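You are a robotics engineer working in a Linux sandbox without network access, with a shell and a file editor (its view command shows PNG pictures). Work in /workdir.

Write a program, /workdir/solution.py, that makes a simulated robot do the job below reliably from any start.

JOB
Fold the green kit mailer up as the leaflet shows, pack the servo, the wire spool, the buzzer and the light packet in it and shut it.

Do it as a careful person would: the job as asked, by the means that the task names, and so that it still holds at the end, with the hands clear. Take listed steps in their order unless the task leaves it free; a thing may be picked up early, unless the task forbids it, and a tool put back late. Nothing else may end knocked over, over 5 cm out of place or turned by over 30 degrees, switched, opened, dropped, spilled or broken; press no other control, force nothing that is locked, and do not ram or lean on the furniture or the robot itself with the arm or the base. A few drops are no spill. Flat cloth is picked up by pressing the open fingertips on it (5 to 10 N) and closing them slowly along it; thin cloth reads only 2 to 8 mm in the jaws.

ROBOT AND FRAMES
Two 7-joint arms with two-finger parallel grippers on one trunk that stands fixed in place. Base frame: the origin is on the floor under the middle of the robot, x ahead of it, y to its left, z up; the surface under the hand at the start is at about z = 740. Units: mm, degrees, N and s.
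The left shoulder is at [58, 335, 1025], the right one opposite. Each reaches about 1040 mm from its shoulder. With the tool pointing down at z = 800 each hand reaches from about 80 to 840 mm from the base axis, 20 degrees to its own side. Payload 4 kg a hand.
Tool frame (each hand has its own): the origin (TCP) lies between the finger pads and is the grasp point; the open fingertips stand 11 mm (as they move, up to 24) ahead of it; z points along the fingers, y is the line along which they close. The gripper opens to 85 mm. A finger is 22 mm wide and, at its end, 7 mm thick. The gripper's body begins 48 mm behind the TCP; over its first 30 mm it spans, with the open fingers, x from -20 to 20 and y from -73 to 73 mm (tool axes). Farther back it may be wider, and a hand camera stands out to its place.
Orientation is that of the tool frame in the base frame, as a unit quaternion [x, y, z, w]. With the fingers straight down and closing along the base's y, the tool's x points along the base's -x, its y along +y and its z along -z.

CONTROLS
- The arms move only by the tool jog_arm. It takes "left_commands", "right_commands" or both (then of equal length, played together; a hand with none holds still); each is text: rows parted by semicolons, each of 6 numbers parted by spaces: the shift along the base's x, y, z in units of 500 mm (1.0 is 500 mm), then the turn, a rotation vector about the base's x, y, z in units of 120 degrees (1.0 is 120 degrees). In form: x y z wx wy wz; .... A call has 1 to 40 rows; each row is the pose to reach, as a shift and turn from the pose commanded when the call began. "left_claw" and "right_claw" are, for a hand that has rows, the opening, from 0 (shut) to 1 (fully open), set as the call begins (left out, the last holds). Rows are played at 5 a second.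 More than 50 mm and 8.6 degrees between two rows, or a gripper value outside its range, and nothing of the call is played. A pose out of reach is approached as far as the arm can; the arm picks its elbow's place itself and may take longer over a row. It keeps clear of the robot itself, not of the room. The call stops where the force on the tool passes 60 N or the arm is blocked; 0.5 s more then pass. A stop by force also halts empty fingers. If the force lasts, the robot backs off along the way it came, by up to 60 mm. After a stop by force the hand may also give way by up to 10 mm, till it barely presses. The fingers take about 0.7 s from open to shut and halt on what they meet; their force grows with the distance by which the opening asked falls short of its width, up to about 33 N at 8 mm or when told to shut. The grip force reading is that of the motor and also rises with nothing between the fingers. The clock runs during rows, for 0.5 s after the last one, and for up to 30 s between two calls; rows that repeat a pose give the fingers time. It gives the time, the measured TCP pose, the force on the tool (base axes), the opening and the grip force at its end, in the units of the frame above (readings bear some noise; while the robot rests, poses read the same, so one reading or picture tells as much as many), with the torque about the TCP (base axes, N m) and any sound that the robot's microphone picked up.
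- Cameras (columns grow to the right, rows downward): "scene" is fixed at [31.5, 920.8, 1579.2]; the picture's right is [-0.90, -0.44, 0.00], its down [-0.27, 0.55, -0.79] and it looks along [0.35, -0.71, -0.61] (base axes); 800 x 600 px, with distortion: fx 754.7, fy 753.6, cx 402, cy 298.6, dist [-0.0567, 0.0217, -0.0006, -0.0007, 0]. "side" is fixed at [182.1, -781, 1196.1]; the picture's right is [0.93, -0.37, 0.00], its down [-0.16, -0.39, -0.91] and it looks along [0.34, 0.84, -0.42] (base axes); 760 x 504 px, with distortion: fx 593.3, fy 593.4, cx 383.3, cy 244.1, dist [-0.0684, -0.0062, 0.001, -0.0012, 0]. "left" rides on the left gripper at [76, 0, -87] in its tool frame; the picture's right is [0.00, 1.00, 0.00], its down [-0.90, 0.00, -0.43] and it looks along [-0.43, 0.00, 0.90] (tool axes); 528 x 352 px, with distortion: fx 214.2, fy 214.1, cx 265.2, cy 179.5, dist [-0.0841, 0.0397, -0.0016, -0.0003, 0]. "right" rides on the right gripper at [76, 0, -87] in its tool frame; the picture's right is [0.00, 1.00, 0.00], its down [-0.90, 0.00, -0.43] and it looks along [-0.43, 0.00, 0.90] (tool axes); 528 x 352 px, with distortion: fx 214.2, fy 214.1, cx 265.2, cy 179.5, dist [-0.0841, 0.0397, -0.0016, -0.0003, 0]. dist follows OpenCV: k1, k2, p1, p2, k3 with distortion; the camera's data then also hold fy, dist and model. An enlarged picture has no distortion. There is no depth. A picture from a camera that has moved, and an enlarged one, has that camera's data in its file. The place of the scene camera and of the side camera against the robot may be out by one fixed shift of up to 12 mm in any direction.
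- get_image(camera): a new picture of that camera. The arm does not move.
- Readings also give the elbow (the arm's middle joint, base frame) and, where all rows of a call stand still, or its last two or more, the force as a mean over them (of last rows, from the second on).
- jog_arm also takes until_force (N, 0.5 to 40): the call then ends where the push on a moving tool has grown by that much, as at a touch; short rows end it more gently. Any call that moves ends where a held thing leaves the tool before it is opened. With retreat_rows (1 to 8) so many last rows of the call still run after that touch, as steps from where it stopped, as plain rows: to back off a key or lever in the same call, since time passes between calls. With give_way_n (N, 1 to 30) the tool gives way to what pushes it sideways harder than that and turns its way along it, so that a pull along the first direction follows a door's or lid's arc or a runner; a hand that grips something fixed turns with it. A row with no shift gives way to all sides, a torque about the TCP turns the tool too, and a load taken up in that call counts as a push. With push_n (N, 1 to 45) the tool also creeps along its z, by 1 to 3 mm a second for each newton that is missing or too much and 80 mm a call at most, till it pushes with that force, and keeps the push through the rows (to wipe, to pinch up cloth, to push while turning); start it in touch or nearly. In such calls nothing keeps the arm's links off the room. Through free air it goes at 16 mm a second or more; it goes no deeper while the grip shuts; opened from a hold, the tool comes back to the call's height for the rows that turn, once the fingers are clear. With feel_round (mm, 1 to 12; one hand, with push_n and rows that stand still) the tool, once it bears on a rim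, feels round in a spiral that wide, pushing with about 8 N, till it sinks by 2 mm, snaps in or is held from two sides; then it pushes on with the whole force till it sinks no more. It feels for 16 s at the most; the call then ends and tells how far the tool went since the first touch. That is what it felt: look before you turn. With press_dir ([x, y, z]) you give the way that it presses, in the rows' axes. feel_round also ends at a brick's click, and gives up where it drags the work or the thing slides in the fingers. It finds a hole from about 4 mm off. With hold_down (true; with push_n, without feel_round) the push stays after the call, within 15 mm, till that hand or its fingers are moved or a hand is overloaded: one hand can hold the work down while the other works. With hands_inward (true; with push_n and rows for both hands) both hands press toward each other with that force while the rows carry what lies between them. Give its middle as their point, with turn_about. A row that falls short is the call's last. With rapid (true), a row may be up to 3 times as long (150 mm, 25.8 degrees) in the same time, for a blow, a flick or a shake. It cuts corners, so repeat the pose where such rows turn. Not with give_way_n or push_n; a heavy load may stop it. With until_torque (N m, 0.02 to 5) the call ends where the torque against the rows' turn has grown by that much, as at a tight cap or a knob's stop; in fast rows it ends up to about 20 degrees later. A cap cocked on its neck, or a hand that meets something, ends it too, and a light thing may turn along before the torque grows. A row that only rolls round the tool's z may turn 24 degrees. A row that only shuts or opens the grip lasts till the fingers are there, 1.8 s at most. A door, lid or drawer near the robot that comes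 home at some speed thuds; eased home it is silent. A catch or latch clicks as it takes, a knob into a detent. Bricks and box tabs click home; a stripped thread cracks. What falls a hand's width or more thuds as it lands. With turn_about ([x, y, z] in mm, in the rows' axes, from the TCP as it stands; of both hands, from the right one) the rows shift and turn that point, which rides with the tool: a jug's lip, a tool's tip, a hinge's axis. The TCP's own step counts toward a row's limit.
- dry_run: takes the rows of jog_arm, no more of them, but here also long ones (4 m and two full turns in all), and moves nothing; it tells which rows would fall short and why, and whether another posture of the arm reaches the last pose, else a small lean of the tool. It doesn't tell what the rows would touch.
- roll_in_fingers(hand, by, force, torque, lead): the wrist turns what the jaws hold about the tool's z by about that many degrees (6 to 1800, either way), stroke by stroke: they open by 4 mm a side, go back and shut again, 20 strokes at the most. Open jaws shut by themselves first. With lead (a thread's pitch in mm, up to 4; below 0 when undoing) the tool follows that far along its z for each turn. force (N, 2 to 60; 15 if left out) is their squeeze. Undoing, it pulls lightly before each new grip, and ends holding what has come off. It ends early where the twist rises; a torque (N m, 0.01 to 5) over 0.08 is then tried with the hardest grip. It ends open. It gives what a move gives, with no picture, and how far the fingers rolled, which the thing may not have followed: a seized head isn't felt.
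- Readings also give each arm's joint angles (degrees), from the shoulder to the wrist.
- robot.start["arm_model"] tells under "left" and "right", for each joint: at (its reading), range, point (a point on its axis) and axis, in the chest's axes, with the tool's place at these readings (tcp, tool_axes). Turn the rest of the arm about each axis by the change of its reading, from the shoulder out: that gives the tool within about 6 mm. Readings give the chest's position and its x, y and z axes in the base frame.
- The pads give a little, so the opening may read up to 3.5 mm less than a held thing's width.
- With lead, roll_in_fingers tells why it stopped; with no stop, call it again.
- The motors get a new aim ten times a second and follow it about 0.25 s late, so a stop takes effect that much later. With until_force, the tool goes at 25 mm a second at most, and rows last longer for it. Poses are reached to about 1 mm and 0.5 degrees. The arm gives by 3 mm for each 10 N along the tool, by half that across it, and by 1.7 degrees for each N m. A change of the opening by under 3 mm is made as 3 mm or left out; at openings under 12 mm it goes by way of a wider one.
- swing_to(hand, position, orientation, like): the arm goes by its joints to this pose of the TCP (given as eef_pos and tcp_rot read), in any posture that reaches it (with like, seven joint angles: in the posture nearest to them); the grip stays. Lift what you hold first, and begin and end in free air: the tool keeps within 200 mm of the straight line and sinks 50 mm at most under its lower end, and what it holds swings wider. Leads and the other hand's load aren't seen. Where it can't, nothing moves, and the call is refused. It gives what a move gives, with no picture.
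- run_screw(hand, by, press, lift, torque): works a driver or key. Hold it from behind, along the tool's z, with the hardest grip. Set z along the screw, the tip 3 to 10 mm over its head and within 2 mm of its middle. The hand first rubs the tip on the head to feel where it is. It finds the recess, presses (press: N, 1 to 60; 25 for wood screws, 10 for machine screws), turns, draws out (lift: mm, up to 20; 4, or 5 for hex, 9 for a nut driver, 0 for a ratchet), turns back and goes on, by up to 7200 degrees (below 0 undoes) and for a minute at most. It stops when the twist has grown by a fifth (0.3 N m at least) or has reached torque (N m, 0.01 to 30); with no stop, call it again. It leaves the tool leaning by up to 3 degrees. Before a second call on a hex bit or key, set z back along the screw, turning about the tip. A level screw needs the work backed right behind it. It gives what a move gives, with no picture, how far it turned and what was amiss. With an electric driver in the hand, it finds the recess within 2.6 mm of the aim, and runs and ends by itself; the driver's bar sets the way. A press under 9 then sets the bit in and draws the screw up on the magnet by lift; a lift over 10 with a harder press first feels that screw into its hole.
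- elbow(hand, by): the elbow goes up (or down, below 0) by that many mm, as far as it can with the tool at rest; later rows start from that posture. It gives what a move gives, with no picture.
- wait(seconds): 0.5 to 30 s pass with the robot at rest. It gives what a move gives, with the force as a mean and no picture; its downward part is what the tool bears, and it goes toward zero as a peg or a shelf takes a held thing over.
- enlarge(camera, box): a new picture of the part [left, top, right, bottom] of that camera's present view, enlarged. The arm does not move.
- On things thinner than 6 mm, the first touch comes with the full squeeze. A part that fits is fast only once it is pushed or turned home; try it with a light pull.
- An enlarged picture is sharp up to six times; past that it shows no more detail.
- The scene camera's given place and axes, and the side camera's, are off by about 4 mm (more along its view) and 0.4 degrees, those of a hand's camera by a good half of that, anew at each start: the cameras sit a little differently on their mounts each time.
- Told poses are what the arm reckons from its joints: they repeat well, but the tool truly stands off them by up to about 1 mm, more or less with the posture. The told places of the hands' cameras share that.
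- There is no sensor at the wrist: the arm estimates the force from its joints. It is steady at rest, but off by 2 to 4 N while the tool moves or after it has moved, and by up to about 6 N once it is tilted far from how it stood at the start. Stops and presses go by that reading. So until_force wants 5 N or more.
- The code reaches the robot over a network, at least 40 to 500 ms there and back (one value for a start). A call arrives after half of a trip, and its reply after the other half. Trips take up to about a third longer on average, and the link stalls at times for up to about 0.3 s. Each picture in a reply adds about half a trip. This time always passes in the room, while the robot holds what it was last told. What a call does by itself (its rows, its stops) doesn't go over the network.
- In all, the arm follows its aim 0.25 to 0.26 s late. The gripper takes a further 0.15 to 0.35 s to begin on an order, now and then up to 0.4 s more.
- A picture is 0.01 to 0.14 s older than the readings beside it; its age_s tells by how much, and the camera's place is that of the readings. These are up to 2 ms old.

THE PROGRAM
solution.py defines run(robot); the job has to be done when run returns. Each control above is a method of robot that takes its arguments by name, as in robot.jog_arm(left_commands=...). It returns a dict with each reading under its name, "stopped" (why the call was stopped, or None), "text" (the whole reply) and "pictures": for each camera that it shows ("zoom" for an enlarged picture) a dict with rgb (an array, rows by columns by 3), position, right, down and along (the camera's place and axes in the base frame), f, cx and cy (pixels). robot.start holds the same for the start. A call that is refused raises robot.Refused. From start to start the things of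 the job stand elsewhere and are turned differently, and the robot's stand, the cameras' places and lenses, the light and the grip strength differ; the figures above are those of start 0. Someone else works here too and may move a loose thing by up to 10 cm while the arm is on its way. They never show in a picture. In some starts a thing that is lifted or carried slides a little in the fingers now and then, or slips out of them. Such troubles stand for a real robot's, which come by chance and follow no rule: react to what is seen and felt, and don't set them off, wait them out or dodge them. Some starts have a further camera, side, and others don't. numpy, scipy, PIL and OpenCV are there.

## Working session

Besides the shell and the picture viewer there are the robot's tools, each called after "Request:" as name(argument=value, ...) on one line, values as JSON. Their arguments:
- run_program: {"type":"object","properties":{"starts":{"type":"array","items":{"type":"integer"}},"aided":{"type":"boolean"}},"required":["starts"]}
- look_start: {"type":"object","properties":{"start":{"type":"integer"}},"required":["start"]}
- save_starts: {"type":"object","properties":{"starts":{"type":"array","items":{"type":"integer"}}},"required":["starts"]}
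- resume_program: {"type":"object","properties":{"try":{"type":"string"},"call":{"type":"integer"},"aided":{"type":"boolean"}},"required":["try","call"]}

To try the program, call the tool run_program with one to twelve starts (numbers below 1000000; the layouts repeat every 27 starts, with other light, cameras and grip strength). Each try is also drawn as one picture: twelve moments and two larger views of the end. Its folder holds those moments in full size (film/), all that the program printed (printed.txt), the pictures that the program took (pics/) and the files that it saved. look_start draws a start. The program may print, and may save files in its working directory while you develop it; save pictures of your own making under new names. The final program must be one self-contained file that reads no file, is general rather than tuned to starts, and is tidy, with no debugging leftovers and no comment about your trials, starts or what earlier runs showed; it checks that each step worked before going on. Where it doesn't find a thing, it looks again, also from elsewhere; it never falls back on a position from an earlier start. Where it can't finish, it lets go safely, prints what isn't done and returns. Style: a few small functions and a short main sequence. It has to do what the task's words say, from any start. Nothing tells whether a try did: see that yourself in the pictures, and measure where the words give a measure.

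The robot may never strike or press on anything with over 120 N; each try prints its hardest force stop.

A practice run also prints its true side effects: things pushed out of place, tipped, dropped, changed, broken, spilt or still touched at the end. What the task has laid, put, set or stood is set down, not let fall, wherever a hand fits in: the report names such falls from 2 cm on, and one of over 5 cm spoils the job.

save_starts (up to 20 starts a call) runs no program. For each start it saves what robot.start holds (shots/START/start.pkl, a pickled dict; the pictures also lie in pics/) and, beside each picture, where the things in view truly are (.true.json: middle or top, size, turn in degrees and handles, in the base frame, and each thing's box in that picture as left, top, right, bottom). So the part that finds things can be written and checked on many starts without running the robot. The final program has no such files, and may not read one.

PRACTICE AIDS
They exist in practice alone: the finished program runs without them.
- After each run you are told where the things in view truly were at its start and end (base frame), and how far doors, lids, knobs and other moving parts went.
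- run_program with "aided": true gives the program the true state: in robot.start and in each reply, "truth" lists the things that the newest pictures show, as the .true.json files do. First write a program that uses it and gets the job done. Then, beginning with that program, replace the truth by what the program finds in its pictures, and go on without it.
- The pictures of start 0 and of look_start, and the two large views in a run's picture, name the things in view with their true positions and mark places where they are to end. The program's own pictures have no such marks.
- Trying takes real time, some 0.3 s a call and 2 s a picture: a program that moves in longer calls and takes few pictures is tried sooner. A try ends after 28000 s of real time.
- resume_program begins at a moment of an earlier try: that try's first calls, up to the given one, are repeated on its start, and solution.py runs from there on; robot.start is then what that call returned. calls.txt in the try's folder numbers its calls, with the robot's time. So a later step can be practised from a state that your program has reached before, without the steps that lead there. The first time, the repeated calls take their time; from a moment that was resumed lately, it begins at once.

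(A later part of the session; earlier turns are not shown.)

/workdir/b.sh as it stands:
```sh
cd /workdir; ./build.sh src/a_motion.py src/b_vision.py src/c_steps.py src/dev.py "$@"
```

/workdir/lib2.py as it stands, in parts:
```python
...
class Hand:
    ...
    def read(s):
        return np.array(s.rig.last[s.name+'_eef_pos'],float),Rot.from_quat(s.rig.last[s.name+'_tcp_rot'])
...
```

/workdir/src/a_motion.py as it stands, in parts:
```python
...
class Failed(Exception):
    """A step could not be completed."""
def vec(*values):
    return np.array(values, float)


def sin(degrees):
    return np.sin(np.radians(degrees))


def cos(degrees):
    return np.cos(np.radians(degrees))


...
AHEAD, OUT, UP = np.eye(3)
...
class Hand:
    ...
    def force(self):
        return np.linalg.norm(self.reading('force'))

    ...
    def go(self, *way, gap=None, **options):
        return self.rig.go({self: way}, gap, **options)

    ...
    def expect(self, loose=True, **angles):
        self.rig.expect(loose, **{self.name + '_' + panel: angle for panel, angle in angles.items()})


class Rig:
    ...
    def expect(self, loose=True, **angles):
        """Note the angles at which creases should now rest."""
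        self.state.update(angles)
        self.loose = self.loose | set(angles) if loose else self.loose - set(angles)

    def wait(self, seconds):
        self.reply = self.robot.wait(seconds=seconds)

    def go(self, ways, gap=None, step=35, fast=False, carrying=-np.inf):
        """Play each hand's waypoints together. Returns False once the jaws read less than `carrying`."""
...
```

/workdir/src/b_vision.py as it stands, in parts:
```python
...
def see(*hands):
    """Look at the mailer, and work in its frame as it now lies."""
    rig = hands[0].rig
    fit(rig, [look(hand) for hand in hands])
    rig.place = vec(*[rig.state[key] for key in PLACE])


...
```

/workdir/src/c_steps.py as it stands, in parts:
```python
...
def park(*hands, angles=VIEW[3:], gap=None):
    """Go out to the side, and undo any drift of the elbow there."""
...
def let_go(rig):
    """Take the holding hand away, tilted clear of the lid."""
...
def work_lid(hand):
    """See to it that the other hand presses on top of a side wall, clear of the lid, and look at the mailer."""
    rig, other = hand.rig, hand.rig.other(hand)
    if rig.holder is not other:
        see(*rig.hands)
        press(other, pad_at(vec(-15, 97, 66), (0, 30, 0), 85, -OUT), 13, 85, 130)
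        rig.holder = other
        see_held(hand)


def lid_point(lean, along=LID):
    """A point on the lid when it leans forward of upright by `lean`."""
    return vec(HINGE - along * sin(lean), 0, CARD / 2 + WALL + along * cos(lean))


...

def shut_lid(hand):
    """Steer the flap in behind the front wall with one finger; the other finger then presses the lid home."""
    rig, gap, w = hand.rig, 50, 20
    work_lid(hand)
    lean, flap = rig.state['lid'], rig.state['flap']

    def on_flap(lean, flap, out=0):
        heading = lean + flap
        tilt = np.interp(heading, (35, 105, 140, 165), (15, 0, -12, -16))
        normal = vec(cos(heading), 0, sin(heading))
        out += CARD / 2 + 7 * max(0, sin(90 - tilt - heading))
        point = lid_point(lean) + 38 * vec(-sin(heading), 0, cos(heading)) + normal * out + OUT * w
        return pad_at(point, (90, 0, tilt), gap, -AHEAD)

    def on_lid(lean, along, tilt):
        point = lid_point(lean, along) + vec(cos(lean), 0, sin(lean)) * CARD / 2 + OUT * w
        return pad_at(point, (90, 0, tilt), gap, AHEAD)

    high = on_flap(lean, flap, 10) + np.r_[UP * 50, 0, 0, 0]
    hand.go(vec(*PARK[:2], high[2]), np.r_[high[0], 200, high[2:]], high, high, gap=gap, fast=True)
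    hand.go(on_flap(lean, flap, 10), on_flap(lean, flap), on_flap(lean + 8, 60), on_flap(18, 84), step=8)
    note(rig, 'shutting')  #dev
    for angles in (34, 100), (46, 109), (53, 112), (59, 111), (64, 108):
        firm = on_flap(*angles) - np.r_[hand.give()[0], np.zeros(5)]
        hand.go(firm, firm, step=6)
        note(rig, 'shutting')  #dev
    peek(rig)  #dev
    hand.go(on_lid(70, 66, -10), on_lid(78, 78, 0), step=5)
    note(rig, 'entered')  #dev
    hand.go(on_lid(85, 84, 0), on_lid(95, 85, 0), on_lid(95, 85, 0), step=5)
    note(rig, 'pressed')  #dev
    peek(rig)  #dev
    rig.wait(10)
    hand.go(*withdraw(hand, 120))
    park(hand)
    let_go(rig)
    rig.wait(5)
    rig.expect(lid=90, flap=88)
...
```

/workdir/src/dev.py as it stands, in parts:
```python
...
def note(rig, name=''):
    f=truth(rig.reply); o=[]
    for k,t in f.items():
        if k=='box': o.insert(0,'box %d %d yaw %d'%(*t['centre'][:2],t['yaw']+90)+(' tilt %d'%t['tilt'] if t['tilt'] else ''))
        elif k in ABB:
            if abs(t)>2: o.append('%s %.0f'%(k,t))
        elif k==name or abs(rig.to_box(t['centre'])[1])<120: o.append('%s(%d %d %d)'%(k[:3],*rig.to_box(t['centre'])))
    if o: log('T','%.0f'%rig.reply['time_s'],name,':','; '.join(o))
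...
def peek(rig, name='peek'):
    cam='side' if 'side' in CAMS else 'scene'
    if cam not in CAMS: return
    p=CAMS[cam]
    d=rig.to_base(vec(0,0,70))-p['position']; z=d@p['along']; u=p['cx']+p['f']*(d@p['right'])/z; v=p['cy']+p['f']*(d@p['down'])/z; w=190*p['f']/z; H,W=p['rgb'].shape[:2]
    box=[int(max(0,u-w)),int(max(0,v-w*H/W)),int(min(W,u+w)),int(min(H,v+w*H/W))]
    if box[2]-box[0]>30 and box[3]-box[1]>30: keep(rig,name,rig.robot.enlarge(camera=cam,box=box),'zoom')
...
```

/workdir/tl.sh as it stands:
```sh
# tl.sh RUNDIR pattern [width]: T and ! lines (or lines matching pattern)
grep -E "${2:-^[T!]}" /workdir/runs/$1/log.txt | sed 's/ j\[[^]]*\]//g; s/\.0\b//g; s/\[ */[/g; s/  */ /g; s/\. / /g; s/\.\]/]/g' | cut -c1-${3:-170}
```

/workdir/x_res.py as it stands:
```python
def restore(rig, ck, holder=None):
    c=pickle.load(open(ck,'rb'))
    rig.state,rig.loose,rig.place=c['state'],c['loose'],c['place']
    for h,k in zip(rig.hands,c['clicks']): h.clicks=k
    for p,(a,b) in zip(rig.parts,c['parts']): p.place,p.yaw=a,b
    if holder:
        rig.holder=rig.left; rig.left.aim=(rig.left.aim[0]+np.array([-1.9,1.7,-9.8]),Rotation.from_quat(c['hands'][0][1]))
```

```bash
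cd /workdir && for s in 39 44; do ./tl.sh 050_start$s '.' 260 | sed -n '/bend the tuck flap/,$p' | grep -vE " (park|travel|let_go) " | sed -E 's/ser\(.*lig\([^)]*\);//; s/LOW 90; //; s/LWT [0-9]*; //; s/L[FB]E 90; //g; s/LIW [0-9]*; //' | cut -c1-130 | head -30; done
```

```text
S 828 call 332 bend the tuck flap
V 828 s074 q0.75 (457.6 -4.1 0.4) err(0.6 -0.1 0.4) L-2 TF-0 LLW92 RLW94
 837 press l -13.3 121.6 30.9 -1 32 -0 F[-4 3 25] e[1.7 -2.1 10.4] g86
V 837 s075 q0.69 (458.1 -4.2 0.3) err(1.1 -0.2 0.3) L-2 TF-0 LLW90 RLW93
 844 crease_flap r 64 21 259.7 90 -0 2 F[0 0 0] e[0.7 1 1 ] g45
 846 crease_flap r 61.8 20.9 195 90 -0 2 F[1 0 0] e[0.7 0.9 0.2] g45
 848 crease_flap r 61.5 21 195.3 90 0 2 F[1 0 2] e[0.5 1 0.5] g3
 851 crease_flap r 71.1 20.7 179.5 89 1 -62 F[1 1 9] e[-0.6 0.7 1.1] g3
T 851 creased : box 458 -5 yaw 1;  TF 78; L -13; RLW 92; LLW 89; FW 90
 853 crease_flap r 55 20.6 190.7 90 -0 -38 F[2 -1 5] e[0.1 0.6 0.9] g3
 857 crease_flap r 17 20 239.8 90 -0 -0 F[-1 0 2] e[1.4 -0 -0.4] g45
V 863 s076 q0.85 (458.6 -4.9 0.3) err(0.6 0.1 -0.7) L-4 TF39 LLW93[89] RLW93
S 863 call 345 shut the lid
 870 shut_lid r 78.9 20.2 253.1 90 0 15 F[1 0 -1] e[0.3 0.2 -0.6] g50
 875 shut_lid r 9.3 21.1 159 90 -0 1 F[0 0 6] e[-1 1.1 1.2] g50
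T 875 shutting : box 458 -5 yaw 1;  TF 62; LLW 89; L 27; RLW 92; RWT 89
 877 shut_lid r -8 21.1 132.4 90 -0 -10 F[-2 1 8] e[-1.6 1.1 2.1] g51
T 877 shutting : box 458 -5 yaw 1;  TF 90; L 42; LLW 89; RLW 92; RWT 89
 879 shut_lid r -15.1 22.3 109.7 90 -0 -14 F[-3 2 7] e[-2.7 2.3 0.5] g50
T 879 shutting : box 461 -6 yaw 2;  TF 100; L 56; LLW 89; RLW 92; RWT 89
 880 shut_lid r -16.9 21.8 100.3 90 -0 -15 F[-5 3 11] e[-3 1.8 3 ] g51
T 880 shutting : box 461 -6 yaw 2;  TF 103; L 62; LLW 89; RLW 92; FW 90
 881 shut_lid r -19.1 20.7 87.1 90 -0 -16 F[-3 0 5] e[-2.3 0.7 0.1] g50
T 881 shutting : box 461 -6 yaw 2;  TF 104; L 67; LLW 89; RLW 92; FW 90
 883 shut_lid r -22.2 20.9 78.6 90 -0 -16 F[-1 0 5] e[-1.5 0.9 0.2] g50
T 883 shutting : box 461 -6 yaw 2;  TF 101; L 72; LLW 89; FW 90; RLW 92
 885 shut_lid r -43.4 20.6 79.5 90 -0 -0 F[4 0 3] e[1.1 0.6 0.9] g50
T 885 entered : box 461 -6 yaw 2;  TF 101; LLW 89; L 76; FW 90; RLW 92
 888 shut_lid r -51.8 20.6 58.3 90 -0 -0 F[2 2 11] e[1.5 0.6 3.4] g50
T 888 pressed : box 461 -6 yaw 2;  FW 89; LLW 89; TF 88; L 91; RFE 90
S 747 call 333 bend the tuck flap
V 747 s075 q0.83 (453.8 -5.5 0.7) err(-0.2 0.5 -0.3) L-3 TF-1 LLW93 RLW94
 754 press l -14.4 121.8 30.9 -1 32 -0 F[-4 3 24] e[0.6 -2 10.4] g86
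V 754 s076 q0.86 (453.4 -6.5 0.7) err(-0.6 -0.5 -0.3) L-3 TF-1 LLW94 RLW94
 760 crease_flap r 65.9 19.3 258.1 90 -1 3 F[0 0 2] e[-0.9 -0.7 -0.4] g45
 761 crease_flap r 62.9 19.4 194 90 -0 3 F[1 -1 3] e[-0.5 -0.6 -0.6] g45
 763 crease_flap r 61.9 19.5 194.5 90 -0 3 F[0 0 3] e[-1.5 -0.5 -0.1] g3
 766 crease_flap r 69.8 18.8 180.4 90 0 -62 F[-4 1 4] e[-1.9 -1.2 2.1] g3
T 766 creased : box 454 -7 yaw 1;  TF 76; L -12; RLW 93; LLW 92; FW 90
 768 crease_flap r 53.8 18.3 190.3 90 -1 -38 F[0 -1 2] e[-1.2 -1.7 0.5] g3
 771 crease_flap r 14 19.5 239.9 90 -0 0 F[-1 1 4] e[-1.6 -0.5 -0.3] g45
V 776 s077 q0.93 (454.1 -7.1 0.8) err(0.1 -0.1 -0.2) L-3 TF38 LLW94 RLW93
S 776 call 346 shut the lid
 782 shut_lid r 76.6 19.1 252.9 90 -0 15 F[0 0 3] e[-1.1 -0.9 -0.9] g50
 787 shut_lid r 8.6 19.2 159.3 90 0 1 F[-1 2 5] e[-1.7 -0.8 1.5] g50
T 787 shutting : box 455 -7 yaw 1;  TF 69; L 24; LLW 92; RLW 93; RWT 84
 789 shut_lid r -9 19.4 131.2 90 -0 -9 F[-2 0 7] e[-3.3 -0.6 0.9] g50
T 789 shutting : box 455 -7 yaw 1;  TF 93; L 40; LLW 92; RLW 93; RWT 84
 790 shut_lid r -13.7 19.3 110.1 90 -0 -14 F[-5 1 4] e[-3 -0.7 0.9] g51
T 790 shutting : box 455 -7 yaw 1;  TF 108; L 52; LLW 92; RLW 93; RWT 84
 792 shut_lid r -17.3 19.4 97.3 90 -0 -15 F[-4 2 5] e[-3.7 -0.6 0 ] g51
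T 792 shutting : box 455 -7 yaw 1;  TF 111; L 59; LLW 92; RLW 93; FW 90
 793 shut_lid r -19.9 20.1 86.2 90 -1 -15 F[-5 1 5] e[-3.8 0.1 -0.8] g51
T 793 shutting : box 456 -8 yaw 1;  TF 108; L 66; LLW 92; RLW 93; FW 90
 794 shut_lid r -22.6 20.4 77.8 90 -0 -15 F[-2 0 5] e[-3.4 0.4 -0.5] g50
T 794 shutting : box 456 -8 yaw 1;  TF 104; L 70; LLW 92; FW 90; RLW 93
 796 shut_lid r -44.3 19.6 79 90 -0 -0 F[2 2 4] e[0.2 -0.4 0.4] g50
T 796 entered : box 456 -8 yaw 1;  TF 101; LLW 92; L 76; FW 90; RLW 93
 798 shut_lid r -52.2 19.6 58.4 90 -0 -0 F[1 0 12] e[1 -0.4 3.5] g51
T 798 pressed : box 456 -8 yaw 1;  FW 89; TF 88; LLW 92; L 91; RFE 90
```

```bash
cd /workdir && cat > x_tuck.py <<'E'
def select(rig, steps):
    import glob
    ck={5003:'053_start5003/c365.ck',39:'050_start39/c345.ck',44:'050_start44/c346.ck'}[WHICH]
    restore(rig,'/workdir/runs/'+ck,HELD)
    if not HELD: rig.expect(flap=FLAP,lid=LEAN)
    else: see(rig.right)
    return steps[-COUNT_STEPS:]
E
cat > tk.sh <<'E'
cd /workdir; d=$(ls -d runs/${1:-[0-9]}* | tail -1); ./tl.sh $(basename $d) '.' 260 | grep -vE " (park|travel|let_go) " | sed -E 's/ser\(.*lig\([^)]*\);//; s/[LR]OW 90;? ?//g; s/[LR]WT [0-9]*;? ?//g; s/[LR][FB]E 90;? ?//g; s/[LR]IW [0-9]*;? ?//g' | cut -c1-${2:-120}
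E
chmod +x tk.sh; echo "WHICH,HELD,FLAP,LEAN,COUNT_STEPS=5003,True,39,-3,1" > x_set.py; ./b.sh x_res.py x_set.py x_tuck.py
```

```text
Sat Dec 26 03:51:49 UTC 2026
```

Request:
resume_program(try="052_start5003", call=356, aided=true)

```text
start 5003: the program ran to its end; ended at 846 s after 18 calls; force stops 0; side effects: none; picture: runs/055_start5003/film.png
truly, at the start (base frame, mm): green kit mailer middle [405.0, -1.0, 741.0], turned -67.0 degrees; servo middle [439.0, 254.0, 749.0], turned -139.0 degrees; green kit mailer inside top [409.0, 1.0, 743.0], turned -67.0 degrees; wire spool middle [591.0, 285.0, 750.0], turned -120.0 degrees; buzzer middle [670.0, -338.0, 748.0], turned -159.0 degrees; light packet middle [618.0, -181.0, 749.0], turned -6.0 degrees; green kit mailer right inner wall middle [483.0, -184.0, 741.0], turned to 0.0 degrees (shut 90.0, open 0.0); green kit mailer left lid wing middle [523.0, 169.0, 741.0], turned to 0.0 degrees (shut 90.0, open 0.0); green kit mailer right wall top middle [470.0, -152.0, 741.0], turned to 0.0 degrees (shut 90.0, open 0.0); green kit mailer right outer wall middle [456.0, -120.0, 741.0], turned to -0.0 degrees (shut 90.0, open 0.0); green kit mailer right back ear middle [532.0, -77.0, 741.0], turned to 0.0 degrees (shut 90.0, open 0.0); green kit mailer left back ear middle [438.0, 144.0, 741.0], turned to 0.0 degrees (shut 90.0, open 0.0); green kit mailer lid middle [566.0, 68.0, 741.0], turned to -0.0 degrees (shut 90.0, open 0.0); green kit mailer right front ear middle [372.0, -145.0, 741.0], turned to -0.0 degrees (shut 90.0, open 0.0); green kit mailer right lid wing middle [609.0, -34.0, 741.0], turned to 0.0 degrees (shut 90.0, open 0.0); green kit mailer back wall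 middle [486.0, 34.0, 741.0], turned to -0.0 degrees (shut 90.0, open 0.0)
truly, at the end (base frame, mm): green kit mailer middle [456.0, -11.0, 741.0], turned -88.0 degrees; servo middle [483.0, -46.0, 752.0], turned -91.0 degrees; green kit mailer inside top [460.0, -10.0, 743.0], turned -88.0 degrees; wire spool middle [483.0, 18.0, 753.0], turned -118.0 degrees; buzzer middle [431.0, 36.0, 751.0], turned -155.0 degrees; light packet middle [433.0, -33.0, 752.0], turned 92.0 degrees; green kit mailer right wall top middle [459.0, -106.0, 805.0], turned to 85.3 degrees (shut 90.0, open 0.0); green kit mailer left wall top middle [453.0, 85.0, 804.0], turned to 92.7 degrees (shut 90.0, open 0.0); green kit mailer right outer wall middle [459.0, -109.0, 773.0], turned to 89.6 degrees (shut 90.0, open 0.0); green kit mailer left outer wall middle [453.0, 88.0, 773.0], turned to 89.6 degrees (shut 90.0, open 0.0); green kit mailer right front ear middle [427.0, -107.0, 772.0], turned to 89.5 degrees (shut 90.0, open 0.0); green kit mailer right inner wall middle [459.0, -102.0, 774.0], turned to 94.0 degrees (shut 90.0, open 0.0); green kit mailer right lid wing middle [460.0, -97.0, 779.0], turned to 90.6 degrees (shut 90.0, open 0.0); green kit mailer left front ear middle [421.0, 83.0, 772.0], turned to 89.5 degrees (shut 90.0, open 0.0); green kit mailer left inner wall middle [453.0, 81.0, 773.0], turned to 86.7 degrees (shut 90.0, open 0.0); green kit mailer left lid wing middle [454.0, 76.0, 779.0], turned to 90.9 degrees (shut 90.0, open 0.0)
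truly, parts that move: green kit mailer right inner wall turns from 90 (shut) to 0 (open) degrees: 0 at the start, 0 to 110 on the way, 94 at the end; green kit mailer left lid wing turns from 90 (shut) to 0 (open) degrees: 0 at the start, 0 to 156.8 on the way, 90.9 at the end; green kit mailer right wall top turns from 90 (shut) to 0 (open) degrees: 0 at the start, -0.4 to 88.8 on the way, 85.3 at the end; green kit mailer right outer wall turns from 90 (shut) to 0 (open) degrees: -0 at the start, -0.1 to 90.4 on the way, 89.6 at the end; green kit mailer right back ear turns from 90 (shut) to 0 (open) degrees: 0 at the start, -71.1 to 142.3 on the way, 89.5 at the end; green kit mailer left back ear turns from 90 (shut) to 0 (open) degrees: 0 at the start, -71.1 to 145.5 on the way, 89.5 at the end; green kit mailer lid turns from 90 (shut) to 0 (open) degrees: -0 at the start, -13.4 to 91.2 on the way, 91.2 at the end; green kit mailer right front ear turns from 90 (shut) to 0 (open) degrees: -0 at the start, -55.8 to 144.6 on the way, 89.5 at the end
The mailer is folded, packed and shut.
```

```bash
cd /workdir; ./tk.sh | head -24
```

```text
V 799 s001 q0.95 (455.1 -10.3 1.7) err(0.1 -1.3 -0.3) L-3 TF38 LLW95[91] RLW94[91]
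S 799 call 1 shut the lid
 805 shut_lid r 77.2 18.9 253.1 90 -0 15 F[0 2 -1] e[-0.5 -1.1 -0.7] g50
 809 shut_lid r 9.1 19.2 159.4 90 0 1 F[-1 0 4] e[-1.2 -0.8 1.6] g51
T 809 shutting : box 455 -10 yaw 2;  TF 66; L 26; LLW 91; RLW 91; 
 811 shut_lid r -9.1 18.8 131.2 90 0 -9 F[-3 0 4] e[-2.9 -1.2 0.9] g51
T 811 shutting : box 455 -10 yaw 2;  TF 90; L 42; LLW 91; RLW 91; 
 812 shut_lid r -14.8 20.1 109.4 90 0 -14 F[-5 4 2] e[-3.7 0.1 0.2] g51
T 812 shutting : box 457 -10 yaw 3;  TF 103; L 54; LLW 91; RLW 91; 
 814 shut_lid r -16.4 20.1 96.6 90 -0 -15 F[-6 2 3] e[-3.5 0.1 -0.7] g51
T 814 shutting : box 457 -10 yaw 3;  TF 108; L 62; LLW 91; RLW 91; FW 90
 815 shut_lid r -19.8 20.1 86.1 90 -0 -15 F[-6 3 2] e[-3.5 0.1 -0.9] g51
T 815 shutting : box 457 -10 yaw 3;  TF 106; L 68; LLW 92; FW 90; RLW 91
 816 shut_lid r -22.2 20.4 77.3 90 -0 -15 F[-4 3 2] e[-2.7 0.4 -1 ] g51
T 816 shutting : box 458 -10 yaw 3;  TF 103; L 73; LLW 93; FW 90; RLW 91
 818 shut_lid r -41.6 19.6 80.3 90 0 -1 F[3 2 3] e[2.9 -0.4 1.7] g51
T 818 entered : box 457 -11 yaw 2;  TF 101; LLW 95; L 75; FW 90; RLW 91
 820 shut_lid r -51.3 19.4 58 90 -0 -1 F[0 3 8] e[2 -0.6 3.1] g51
T 820 pressed : box 456 -11 yaw 2;  FW 89; LLW 91; TF 88; L 91; 
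 832 shut_lid r -53.2 19 177.7 90 -0 -0 F[-2 1 -2] e[-0.1 -0.4 -0.3] g50
V 845 s003 q0.92 (455.6 -11.1 2) err(-0.4 -0.1 0) L92 TF88 LLW95[91] RLW94[91]
```

```bash
cd /workdir && cp -r src old/src_v1 && python3 - <<'P'
f='src/c_steps.py'; s=open(f).read()
def sub(a,b):
    global s
    assert s.count(a)==1,a; s=s.replace(a,b)
sub("85, -OUT), 13, 85, 130)","85, -OUT), 16, 85, 130)")
sub('''def shut_lid(hand):
    """Steer the flap in behind the front wall with one finger; the other finger then presses the lid home."""
    rig, gap, w = hand.rig, 50, 20
    work_lid(hand)
    lean, flap = rig.state['lid'], rig.state['flap']
''','''def reopen_lid(hand):
    """Get a finger under the flap of a half shut lid, and bend the lid back until it stays upright."""
    rig = hand.rig
    start, flap = rig.state['lid'], rig.state['flap']

    def under(lean, out=0, w=62):
        heading = lean + flap
        normal = vec(cos(heading), 0, sin(heading))
        point = lid_point(lean) + 36 * vec(-sin(heading), 0, cos(heading)) - normal * (13 + out) + OUT * w
        return np.r_[point, 0, 56, 0]

    hand.go(under(start, 14, 150), under(start, 14, 150), gap=0, fast=True)
    hand.go(under(start, 14), *[under(lean) for lean in np.linspace(start, -42, 14)], step=20)
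    note(rig, 'reopened')  #dev
    rig.wait(3)
    hand.go(*[under(lean) for lean in (-28, -14, 0, 12)], under(12, 0, 150))
    park(hand)
    rig.expect(lid=0)
    see(hand)


def shut_lid(hand):
    """Steer the flap in behind the front wall with one finger; the other finger then presses the lid home."""
    rig, gap, w = hand.rig, 50, 0
    work_lid(hand)
    if rig.state['lid'] > 15:
        reopen_lid(hand)
    lean, flap = rig.state['lid'], rig.state['flap']
''')
sub('''on_flap(lean, flap), on_flap(lean + 8, 60), on_flap(18, 84), step=8)
''','''on_flap(lean, flap), on_flap(lean + 15, flap + 8),
            on_flap(24, flap + 20), on_flap(29, max(80, flap + 25)), step=8)
''')
sub("(34, 100), (46, 109), (53, 112), (59, 111), (64, 108):","(36, 99), (46, 110), (53, 114), (59, 113), (65, 109):")
sub('''    peek(rig)  #dev
    hand.go(on_lid(70''','''    peek(rig)  #dev
    if hand.force() > 13:
        raise Failed('the tuck flap has landed on the front wall')
    hand.go(on_lid(70''')
open(f,'w').write(s)
P
cat > x_tuck.py <<'E'
def select(rig, steps):
    restore(rig,'/workdir/runs/053_start5003/c365.ck',True)
    see(rig.right); let_go(rig)
    def rest(rig):
        rig.wait(30); rig.wait(30); note(rig,'rest'); see(*rig.hands); return True
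    return steps[-1:]+[('rest',rest,rig)]
E
./b.sh x_res.py x_tuck.py
```

```text
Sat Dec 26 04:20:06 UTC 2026
```

Request:
resume_program(try="052_start5003", call=356, aided=true)

```text
start 5003: the program ran to its end; ended at 918 s after 30 calls; force stops 0; side effects: none; picture: runs/056_start5003/film.png
truly, at the start (base frame, mm): green kit mailer middle [405.0, -1.0, 741.0], turned -67.0 degrees; servo middle [439.0, 254.0, 749.0], turned -139.0 degrees; green kit mailer inside top [409.0, 1.0, 743.0], turned -67.0 degrees; wire spool middle [591.0, 285.0, 750.0], turned -120.0 degrees; buzzer middle [670.0, -338.0, 748.0], turned -159.0 degrees; light packet middle [618.0, -181.0, 749.0], turned -6.0 degrees; green kit mailer right inner wall middle [483.0, -184.0, 741.0], turned to 0.0 degrees (shut 90.0, open 0.0); green kit mailer left lid wing middle [523.0, 169.0, 741.0], turned to 0.0 degrees (shut 90.0, open 0.0); green kit mailer right wall top middle [470.0, -152.0, 741.0], turned to 0.0 degrees (shut 90.0, open 0.0); green kit mailer right outer wall middle [456.0, -120.0, 741.0], turned to -0.0 degrees (shut 90.0, open 0.0); green kit mailer right back ear middle [532.0, -77.0, 741.0], turned to 0.0 degrees (shut 90.0, open 0.0); green kit mailer left back ear middle [438.0, 144.0, 741.0], turned to 0.0 degrees (shut 90.0, open 0.0); green kit mailer lid middle [566.0, 68.0, 741.0], turned to -0.0 degrees (shut 90.0, open 0.0); green kit mailer right front ear middle [372.0, -145.0, 741.0], turned to -0.0 degrees (shut 90.0, open 0.0); green kit mailer right lid wing middle [609.0, -34.0, 741.0], turned to 0.0 degrees (shut 90.0, open 0.0); green kit mailer back wall middle [486.0, 34.0, 741.0], turned to -0.0 degrees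 (shut 90.0, open 0.0)
truly, at the end (base frame, mm): green kit mailer left wall top middle [453.0, 85.0, 804.0], turned to 94.9 degrees (shut 90.0, open 0.0); green kit mailer right wall top middle [456.0, -106.0, 805.0], turned to 85.4 degrees (shut 90.0, open 0.0); green kit mailer left outer wall middle [453.0, 88.0, 773.0], turned to 89.6 degrees (shut 90.0, open 0.0); green kit mailer right outer wall middle [456.0, -109.0, 773.0], turned to 89.6 degrees (shut 90.0, open 0.0); green kit mailer left inner wall middle [453.0, 81.0, 773.0], turned to 85.4 degrees (shut 90.0, open 0.0); green kit mailer left lid wing middle [454.0, 76.0, 779.0], turned to 90.9 degrees (shut 90.0, open 0.0); green kit mailer right inner wall middle [456.0, -102.0, 774.0], turned to 93.9 degrees (shut 90.0, open 0.0); green kit mailer right lid wing middle [457.0, -97.0, 779.0], turned to 90.5 degrees (shut 90.0, open 0.0); green kit mailer lid middle [455.0, -11.0, 802.0], turned to 91.2 degrees (shut 90.0, open 0.0); green kit mailer tuck flap middle [400.0, -11.0, 772.0], turned to 88.4 degrees (shut 90.0, open 0.0); green kit mailer front wall middle [397.0, -12.0, 773.0], turned to 89.2 degrees (shut 90.0, open 0.0); green kit mailer back wall middle [510.0, -10.0, 773.0], turned to 91.1 degrees (shut 90.0, open 0.0); rover wheel middle [485.0, -620.0, 773.0], turned 0.0 degrees; wheel cradle middle [535.0, -620.0, 745.0], turned -90.0 degrees; rover wheel middle [585.0, -620.0, 773.0], turned 0.0 degrees; blue lead middle [440.0, 620.0, 742.0]
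truly, parts that move: green kit mailer right inner wall turns from 90 (shut) to 0 (open) degrees: 0 at the start, 0 to 93.9 on the way, 93.9 at the end; green kit mailer left lid wing turns from 90 (shut) to 0 (open) degrees: 0 at the start, 0 to 98.7 on the way, 90.9 at the end; green kit mailer right wall top turns from 90 (shut) to 0 (open) degrees: 0 at the start, 0 to 85.6 on the way, 85.4 at the end; green kit mailer right outer wall turns from 90 (shut) to 0 (open) degrees: -0 at the start, -0 to 89.6 on the way, 89.6 at the end; green kit mailer right back ear turns from 90 (shut) to 0 (open) degrees: 0 at the start, 0 to 0 on the way, 0 at the end; green kit mailer left back ear turns from 90 (shut) to 0 (open) degrees: 0 at the start, 0 to 90.1 on the way, 89.5 at the end; green kit mailer lid turns from 90 (shut) to 0 (open) degrees: -0 at the start, -2 to 91.2 on the way, 91.2 at the end; green kit mailer right front ear turns from 90 (shut) to 0 (open) degrees: -0 at the start, -0 to 89.5 on the way, 89.5 at the end
The mailer is folded, packed and shut.
```

```bash
cd /workdir; ./tk.sh | head -34
```

```text
V 799 s001 q0.96 (455 -10.3 1.7) err(0 -1.3 -0.3) L-3 TF38 LLW95[91] RLW94[91]
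S 803 call 3 shut the lid
V 803 s003 q0.91 (454.9 -10 1.7) err(-0.1 -1 -0.3) L-3 TF38 LLW93 RLW93
 807 press l -12.5 118.9 30.4 -0 32 -1 F[-1 3 26] e[2.5 -4 13 ] g86
V 807 s004 q0.96 (455.7 -12.6 1.7) err(-0.3 -1.6 -0.3) L-3 TF38 LLW94 RLW93
 813 shut_lid r 76.6 -0.4 252.6 90 0 15 F[0 0 0] e[-0.3 -0.4 -1.2] g50
 818 shut_lid r -9.6 -0.5 146.3 90 -0 -1 F[-3 1 3] e[-2 -0.5 0.5] g51
T 818 shutting : box 456 -12 yaw 2;  TF 75; L 30; LLW 91; RLW 91; FW 90; 
 820 shut_lid r -9.6 -0.6 128 90 0 -10 F[-3 2 3] e[-1.5 -0.6 0.2] g51
T 820 shutting : box 456 -12 yaw 2;  TF 100; L 36; LLW 91; RLW 91; FW 90; 
 821 shut_lid r -14.3 -0.6 108.6 90 0 -14 F[-3 2 1] e[-2.4 -0.6 -0.3] g51
T 821 shutting : box 456 -12 yaw 2;  TF 110; L 47; LLW 91; RLW 91; FW 90; 
 823 shut_lid r -15.5 -0.8 96.3 90 0 -16 F[-2 2 1] e[-2.6 -0.8 -0.6] g51
T 823 shutting : box 456 -12 yaw 2;  TF 116; L 53; LLW 91; FW 90; RLW 91; 
 824 shut_lid r -17.7 -0.5 86.7 90 0 -16 F[-3 0 0] e[-1.8 -0.5 -0.1] g51
T 824 shutting : box 456 -12 yaw 2;  TF 116; L 58; LLW 92; FW 90; RLW 91; 
 825 shut_lid r -21.2 -0.4 78.8 90 0 -16 F[-2 2 5] e[-0.6 -0.4 2.3] g52
T 825 shutting : box 456 -12 yaw 2;  TF 112; L 64; LLW 92; FW 90; RLW 91; 
! 827 shut_lid r -35.7 0.3 80.4 90 0 -6 F[1 2 -2] e[0 0 0] g50 stopped in row 5 (right hand): the held thing left the to
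 828 shut_lid r -42.1 0.2 80.5 90 0 -0 F[2 2 3] e[2.4 0.2 1.9] g51 l -13 122.5 30.3 -1 32 -1 F[1 0 25] e[2.6 -3 12.8] g8
T 828 entered : box 454 -14 yaw 1;  TF 102; L 74; LLW 99; FW 90; RLW 91; 
 830 shut_lid r -51 0.2 59 90 0 -1 F[1 3 8] e[2.3 0.2 4.1] g51
T 830 pressed : box 454 -14 yaw 1;  FW 89; TF 88; LLW 91; L 91; 
 842 shut_lid r -51.4 0.2 178.7 90 0 -0 F[-1 1 -3] e[0.7 -0.1 -0.3] g50
V 855 s006 q0.91 (453.8 -11.2 1) err(-0.2 -0.2 0) L92 TF88 LLW94 RLW93
S 855 call 26 rest
T 917 rest : box 454 -11 yaw 1;  LLW 91; RLW 90; L 91; TF 88
V 917 s008 q0.92 (453.7 -11.2 1) err(-0.3 -0.2 0) L96[91] TF88 LLW94 RLW93
```

```bash
cd /workdir && sed -i 's/85, -OUT), 16, 85, 130)/85, -OUT), 13, 85, 130)/; s/if hand.force() > 13:/if hand.force() > 14:/' src/c_steps.py && cat > x_miss.py <<'E'
_sh=see_held; OFFS=[-8,-16,0,0,0,0]
def see_held(hand):
    _sh(hand)
_rl=reopen_lid; _sl=shut_lid; _wl=work_lid
def shift(hand):
    if hand.rig.state['lid']<=15 and OFFS: hand.rig.place=hand.rig.place+[OFFS.pop(0),0,0]
def work_lid(hand): _wl(hand); shift(hand)
def reopen_lid(hand): _rl(hand); shift(hand)
E
./b.sh x_res.py x_tuck.py x_miss.py
```

```text
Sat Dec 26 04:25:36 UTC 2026
```

Request:
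resume_program(try="052_start5003", call=356, aided=true)

```text
start 5003: the program ran to its end; ended at 1037 s after 81 calls; force stops 0; side effects: none; picture: runs/057_start5003/film.png
truly, at the start (base frame, mm): green kit mailer middle [405.0, -1.0, 741.0], turned -67.0 degrees; servo middle [439.0, 254.0, 749.0], turned -139.0 degrees; green kit mailer inside top [409.0, 1.0, 743.0], turned -67.0 degrees; wire spool middle [591.0, 285.0, 750.0], turned -120.0 degrees; buzzer middle [670.0, -338.0, 748.0], turned -159.0 degrees; light packet middle [618.0, -181.0, 749.0], turned -6.0 degrees; green kit mailer right inner wall middle [483.0, -184.0, 741.0], turned to 0.0 degrees (shut 90.0, open 0.0); green kit mailer left lid wing middle [523.0, 169.0, 741.0], turned to 0.0 degrees (shut 90.0, open 0.0); green kit mailer right wall top middle [470.0, -152.0, 741.0], turned to 0.0 degrees (shut 90.0, open 0.0); green kit mailer right outer wall middle [456.0, -120.0, 741.0], turned to -0.0 degrees (shut 90.0, open 0.0); green kit mailer right back ear middle [532.0, -77.0, 741.0], turned to 0.0 degrees (shut 90.0, open 0.0); green kit mailer left back ear middle [438.0, 144.0, 741.0], turned to 0.0 degrees (shut 90.0, open 0.0); green kit mailer lid middle [566.0, 68.0, 741.0], turned to -0.0 degrees (shut 90.0, open 0.0); green kit mailer right front ear middle [372.0, -145.0, 741.0], turned to -0.0 degrees (shut 90.0, open 0.0); green kit mailer right lid wing middle [609.0, -34.0, 741.0], turned to 0.0 degrees (shut 90.0, open 0.0); green kit mailer back wall middle [486.0, 34.0, 741.0], turned to -0.0 degrees (shut 90.0, open 0.0)
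truly, at the end (base frame, mm): green kit mailer left wall top middle [455.0, 82.0, 804.0], turned to 92.9 degrees (shut 90.0, open 0.0); green kit mailer right wall top middle [457.0, -108.0, 805.0], turned to 85.1 degrees (shut 90.0, open 0.0); green kit mailer left outer wall middle [455.0, 86.0, 773.0], turned to 89.6 degrees (shut 90.0, open 0.0); green kit mailer right outer wall middle [458.0, -111.0, 773.0], turned to 89.6 degrees (shut 90.0, open 0.0); green kit mailer right inner wall middle [457.0, -104.0, 774.0], turned to 94.2 degrees (shut 90.0, open 0.0); green kit mailer left inner wall middle [455.0, 78.0, 773.0], turned to 86.4 degrees (shut 90.0, open 0.0); green kit mailer left lid wing middle [456.0, 74.0, 779.0], turned to 90.9 degrees (shut 90.0, open 0.0); green kit mailer right lid wing middle [458.0, -100.0, 779.0], turned to 90.3 degrees (shut 90.0, open 0.0); green kit mailer lid middle [456.0, -13.0, 802.0], turned to 91.2 degrees (shut 90.0, open 0.0); green kit mailer tuck flap middle [402.0, -14.0, 772.0], turned to 88.4 degrees (shut 90.0, open 0.0); green kit mailer front wall middle [399.0, -14.0, 773.0], turned to 89.2 degrees (shut 90.0, open 0.0); green kit mailer back wall middle [512.0, -12.0, 773.0], turned to 91.1 degrees (shut 90.0, open 0.0); rover wheel middle [485.0, -620.0, 773.0], turned 0.0 degrees; wheel cradle middle [535.0, -620.0, 745.0], turned -90.0 degrees; rover wheel middle [585.0, -620.0, 773.0], turned 0.0 degrees; blue lead middle [440.0, 620.0, 742.0]
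truly, parts that move: green kit mailer right inner wall turns from 90 (shut) to 0 (open) degrees: 0 at the start, 0 to 94.2 on the way, 94.2 at the end; green kit mailer left lid wing turns from 90 (shut) to 0 (open) degrees: 0 at the start, 0 to 97.1 on the way, 90.9 at the end; green kit mailer right wall top turns from 90 (shut) to 0 (open) degrees: 0 at the start, 0 to 85.6 on the way, 85.1 at the end; green kit mailer right outer wall turns from 90 (shut) to 0 (open) degrees: -0 at the start, -0 to 89.6 on the way, 89.6 at the end; green kit mailer right back ear turns from 90 (shut) to 0 (open) degrees: 0 at the start, 0 to 89.5 on the way, 89.5 at the end; green kit mailer left back ear turns from 90 (shut) to 0 (open) degrees: 0 at the start, 0 to 90.1 on the way, 89.5 at the end; green kit mailer lid turns from 90 (shut) to 0 (open) degrees: -0 at the start, -37.2 to 91.2 on the way, 91.2 at the end; green kit mailer right front ear turns from 90 (shut) to 0 (open) degrees: -0 at the start, -0 to 89.5 on the way, 89.5 at the end
Trouble: the tuck flap has landed on the front wall
The mailer is folded, packed and shut.
```

```bash
cd /workdir; ./tk.sh | head -90
```

```text
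V 799 s001 q0.96 (455 -10.3 1.7) err(0 -1.3 -0.3) L-3 TF38 LLW95[91] RLW94[91]
S 803 call 3 shut the lid
V 803 s003 q0.91 (454.9 -10 1.7) err(-0.1 -1 -0.3) L-3 TF38 LLW93 RLW93
 807 press l -13.4 121.5 30.7 -0 32 -1 F[1 3 19] e[1.6 -2.3 10.2] g86
V 807 s004 q0.94 (454.9 -11 1.6) err(-0.1 -1 -0.4) L-3 TF38 LLW94 RLW93
 814 shut_lid r 77.3 1 253.8 90 -0 15 F[0 0 0] e[0.4 1 -0 ] g50
 819 shut_lid r -8.2 1.3 146.9 90 0 -1 F[-2 2 2] e[-0.6 1.3 1.1] g50
T 819 shutting : box 455 -10 yaw 2;  TF 70; LLW 92; L 31; RLW 91; FW 90; 
 820 shut_lid r -10.2 0.9 128 90 0 -10 F[-3 2 1] e[-0.7 0.9 0.2] g51
T 820 shutting : box 455 -10 yaw 2;  TF 90; L 37; LLW 92; RLW 91; FW 90; 
 822 shut_lid r -13.7 0.6 109.7 90 -0 -14 F[-3 1 2] e[-1 0.6 0.8] g51
T 822 shutting : box 455 -10 yaw 2;  TF 99; L 46; LLW 92; RLW 91; FW 90; 
 823 shut_lid r -15.2 0.8 97.2 90 -0 -16 F[-3 0 2] e[-0.9 0.8 0.3] g51
T 823 shutting : box 455 -10 yaw 2;  TF 104; L 52; LLW 92; FW 90; RLW 91; 
 825 shut_lid r -18.7 0.8 88.9 90 0 -16 F[-4 1 5] e[-1.1 0.8 2.1] g51
T 825 shutting : box 455 -10 yaw 2;  TF 100; L 59; LLW 93; FW 90; RLW 91; 
 826 shut_lid r -18.8 0.4 87 90 0 -17 F[-4 4 20] e[2.6 0.4 10.5] g52
T 826 shutting : box 455 -10 yaw 2;  TF 99; L 60; LLW 93; FW 90; RLW 91; 
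! 826 TROUBLE shut_lid the tuck flap has landed on the front wall
 827 retreat l -5.2 122.3 30.6 0 32 -1 F[1 3 19] e[0 0 0] g86
! 828 retreat l -8.3 182.2 114.4 0 30 -0 F[4 0 -1] e[-1.9 1.7 -9.5] g85
 832 retreat r -18.9 0.4 89 90 0 -17 F[-2 0 0] e[-0.2 -0 2.2] g67
! 834 retreat r -54.5 0.1 183.3 90 0 -16 F[0 1 -1] e[-2.8 -0.5 -10.7] g67
V 840 s006 q0.85 (454.7 -10.9 1.2) err(-0.3 -0.9 0.2) L36 TF57 LLW82[91] RLW85[90]
 844 press l -14.6 120.8 30.7 -0 32 -0 F[-1 2 23] e[0.4 -2.9 10.2] g86
V 844 s007 q0.91 (454.9 -11.3 1) err(-0.1 -1.3 -0) L36 TF58 LLW82[91] RLW85[90]
 847 reopen_lid r -42.5 149.9 123.2 -0 56 0 F[1 -2 1] e[-0.8 -0.1 -0 ] g0
 851 reopen_lid r 106.8 62.3 176.8 -0 56 0 F[-1 1 0] e[-0.1 0.3 0 ] g0
T 851 reopened : box 455 -11 yaw 1;  RLW 90; TF 34; L -31; LLW 91; FW 90; BW 88; 
 857 reopen_lid r -5.7 149.5 171.2 -0 56 0 F[1 -1 0] e[-1.3 -0.5 -0.3] g0
V 858 s008 q0.92 (455.7 -11.9 1.3) err(0.7 -0.9 0.3) L-6 TF46 LLW85[91] RLW85[90]
 864 shut_lid r 77 -0.2 252.3 90 -0 14 F[-1 1 -1] e[-0.7 -0.2 -0.2] g50
 869 shut_lid r -8.8 0.1 146.3 90 -0 -1 F[1 1 0] e[-1.2 0.1 0.5] g51
T 869 shutting : box 456 -11 yaw 1;  TF 67; LLW 91; L 33; RLW 90; FW 90; 
 871 shut_lid r -9.8 -0.8 128.3 90 0 -10 F[-1 2 0] e[-0.9 -0.8 0.5] g51
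T 871 shutting : box 456 -11 yaw 1;  TF 83; LLW 91; L 38; RLW 90; FW 90; 
 872 shut_lid r -14.4 -0.4 110.2 90 0 -14 F[-2 2 2] e[-1.8 -0.4 1.2] g51
T 872 shutting : box 456 -11 yaw 1;  TF 88; LLW 91; L 48; FW 90; RLW 90; 
 874 shut_lid r -15.5 -0.6 98.4 90 0 -16 F[-3 1 3] e[-2 -0.6 1.5] g51
T 874 shutting : box 456 -11 yaw 1;  TF 90; L 55; LLW 92; FW 90; RLW 90; 
 875 shut_lid r -18.2 -0.7 88.1 90 0 -16 F[-3 0 2] e[-1.7 -0.7 1.4] g51
T 875 shutting : box 456 -11 yaw 1;  TF 87; L 63; LLW 92; FW 90; RLW 90; 
 876 shut_lid r -22.2 -0.7 77.3 90 0 -16 F[-3 0 2] e[-1.3 -0.7 0.8] g51
T 876 shutting : box 456 -11 yaw 1;  TF 77; LLW 94; L 72; FW 90; RLW 90; 
 878 shut_lid r -42.7 0.1 81.2 90 -0 -0 F[4 0 3] e[1.8 0.1 2.6] g51
T 878 entered : box 456 -11 yaw 1;  TF 57; LLW 97; L 76; FW 90; RLW 90; 
 880 shut_lid r -47.9 0.4 63.5 90 0 -1 F[5 5 14] e[5.4 0.4 8.6] g52
T 880 pressed : box 456 -11 yaw 1;  TF 36; LLW 91; FW 90; L 87; RLW 90
 892 shut_lid r -52 0.3 183.2 90 0 0 F[0 1 -1] e[-0.7 -0 0.2] g50
V 906 s010 q0.83 (454.9 -12 1.1) err(-0.1 -1 0.1) L56 TF42[46] LLW85[91] RLW85[90]
! 906 CHECK FAILED shut_lid
V 906 s012 q0.84 (454.9 -12 1.1) err(-0.1 -1 0.1) L56 TF43 LLW85[91] RLW85[90]
 911 press l -14.4 120.9 30.7 -0 32 -0 F[0 3 22] e[0.6 -2.9 10.2] g86
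V 911 s013 q0.89 (454.8 -12.7 1) err(-0.2 -0.7 -0) L56 TF42[46] LLW85[92] RLW85[90]
 913 reopen_lid r -66.4 149.9 94.6 0 56 0 F[-1 0 1] e[-1 -0.1 0.5] g0
 918 reopen_lid r 115.3 62 182 -0 56 0 F[-1 1 -1] e[-0.8 -0 0.3] g0
T 918 reopened : box 456 -12 yaw 1;  RLW 90; TF 38; L -37; LLW 91; FW 91; BW 89; 
 925 reopen_lid r -2.7 149.2 181.3 -0 56 0 F[1 0 0] e[0.3 -0.8 -0.5] g0
V 926 s014 q0.95 (456.2 -12.7 1.1) err(0.2 -0.7 0.1) L-7 TF46 LLW95[91] RLW84[90]
 933 shut_lid r 80.6 0.6 252.5 90 0 14 F[0 0 -1] e[0.2 0.6 -0.1] g50
 938 shut_lid r -8.5 0.6 146 90 0 -1 F[-2 1 0] e[-0.8 0.6 0.2] g50
T 938 shutting : box 456 -12 yaw 1;  TF 77; L 31; LLW 91; RLW 90; FW 91
 940 shut_lid r -10.4 0.5 129.3 90 0 -10 F[-3 2 1] e[-1.1 0.5 1.5] g51
T 940 shutting : box 456 -12 yaw 1;  TF 96; L 37; LLW 91; RLW 90; FW 91; 
 942 shut_lid r -13.5 0.7 109.6 90 0 -14 F[-5 1 0] e[-1.2 0.7 0.7] g51
T 942 shutting : box 456 -12 yaw 1;  TF 108; L 47; LLW 91; RLW 90; FW 91; 
 943 shut_lid r -15.3 0.5 97.2 90 0 -16 F[-5 1 1] e[-1.2 0.5 0.3] g51
T 943 shutting : box 456 -12 yaw 1;  TF 113; L 54; LLW 91; FW 91; RLW 90; 
 944 shut_lid r -17.9 0.8 87.4 90 0 -16 F[-4 0 2] e[-0.6 0.8 0.6] g51
T 944 shutting : box 456 -12 yaw 1;  TF 112; L 60; LLW 91; FW 91; RLW 90; 
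 945 shut_lid r -22 0.8 78.9 90 0 -16 F[-2 1 4] e[-0.1 0.8 2.4] g51
T 945 shutting : box 457 -12 yaw 1;  TF 108; L 67; LLW 92; FW 91; RLW 90; 
 947 shut_lid r -42.5 0.5 80.1 90 0 -0 F[4 1 2] e[2 0.5 1.5] g51
T 947 entered : box 456 -13 yaw 1;  TF 102; LLW 94; L 75; FW 90; RLW 90; 
 949 shut_lid r -52.7 0.5 58.7 90 0 -0 F[1 1 8] e[0.5 0.5 3.8] g51
T 949 pressed : box 456 -13 yaw 1;  FW 89; TF 88; LLW 91; L 91; 
 961 shut_lid r -53.8 1.5 179.1 90 0 0 F[0 2 -1] e[-0.4 0.7 0.3] g50
V 974 s016 q0.94 (455.8 -13.3 0.8) err(-0.2 -0.3 -0.2) L92 TF88 LLW95[91] RLW84[90]
S 974 call 77 rest
T 1037 rest : box 456 -13 yaw 1;  LLW 91; RLW 90; L 91; TF 88
V 1037 s018 q0.94 (456 -13.3 0.9) err(-0 -0.3 -0.1) L96[91] TF88 LLW95[91] RLW84[90]
```

```bash
cd /workdir && for d in runs/04[6-9]_* runs/050_*; do [ -f $d/log.txt ] && grep -B14 "slipped" $d/log.txt | grep -E "left the tool|^T" | grep -A1 "left the tool" | sed -E 's/ j\[[^]]*\]//; s/ F\[.*g([0-9]+) stopped in (row [0-9]+).*/ g\1 \2/; s/; [A-Z]+ -?[0-9]+//g' | cut -c1-130 | sed "s|^|$(basename $d) |"; done | head -40
```

```text
049_start36 ! 50 carry l 190.4 378.7 38.1 47 0 -0 g25 row 15
049_start36 T 53 servo : box 452 -46 yaw 25; ser(176 367 9)
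049_start36 ! 738 carry r -25.5 61.8 79.1 -0 0 -4 g24 row 19
049_start36 T 741 buzzer : box 453 -3 yaw 0; ser(29 -34 12); wir(26 28 13); buz(-27 -122 8)
049_start37 ! 639 carry l 68.4 366.5 36.2 17 -6 -16 g25 row 5
049_start37 T 642 servo : box 456 -1 yaw 0; ser(90 370 9)
050_start32 ! 659 carry l 21.8 167.1 73.8 -0 -0 -17 g25 row 26
050_start32 T 663 servo : box 454 0 yaw 0; ser(8 219 8)
050_start35 ! 615 carry l 20.8 167.1 74.9 0 -0 -17 g24 row 11
050_start35 T 617 servo : box 455 4 yaw 0; ser(36 224 8)
050_start36 ! 667 carry r -26.9 104.4 78.2 0 -0 -4 g24 row 16
050_start36 T 670 buzzer : box 454 -2 yaw 1; ser(25 -32 11); wir(26 29 12); buz(-16 -157 7)
050_start36 --
050_start36 ! 709 carry r -26.1 217.9 37.9 -0 -0 -4 g24 row 12
050_start36 T 711 buzzer : box 454 -2 yaw 1; ser(26 -33 12); wir(27 29 13); buz(-26 -314 8)
050_start45 ! 46 carry r 127.7 321.6 37.9 76 0 0 g57 row 9
050_start45 T 52 light packet : box 370 1 yaw -27; lig(127 -295 9)
```

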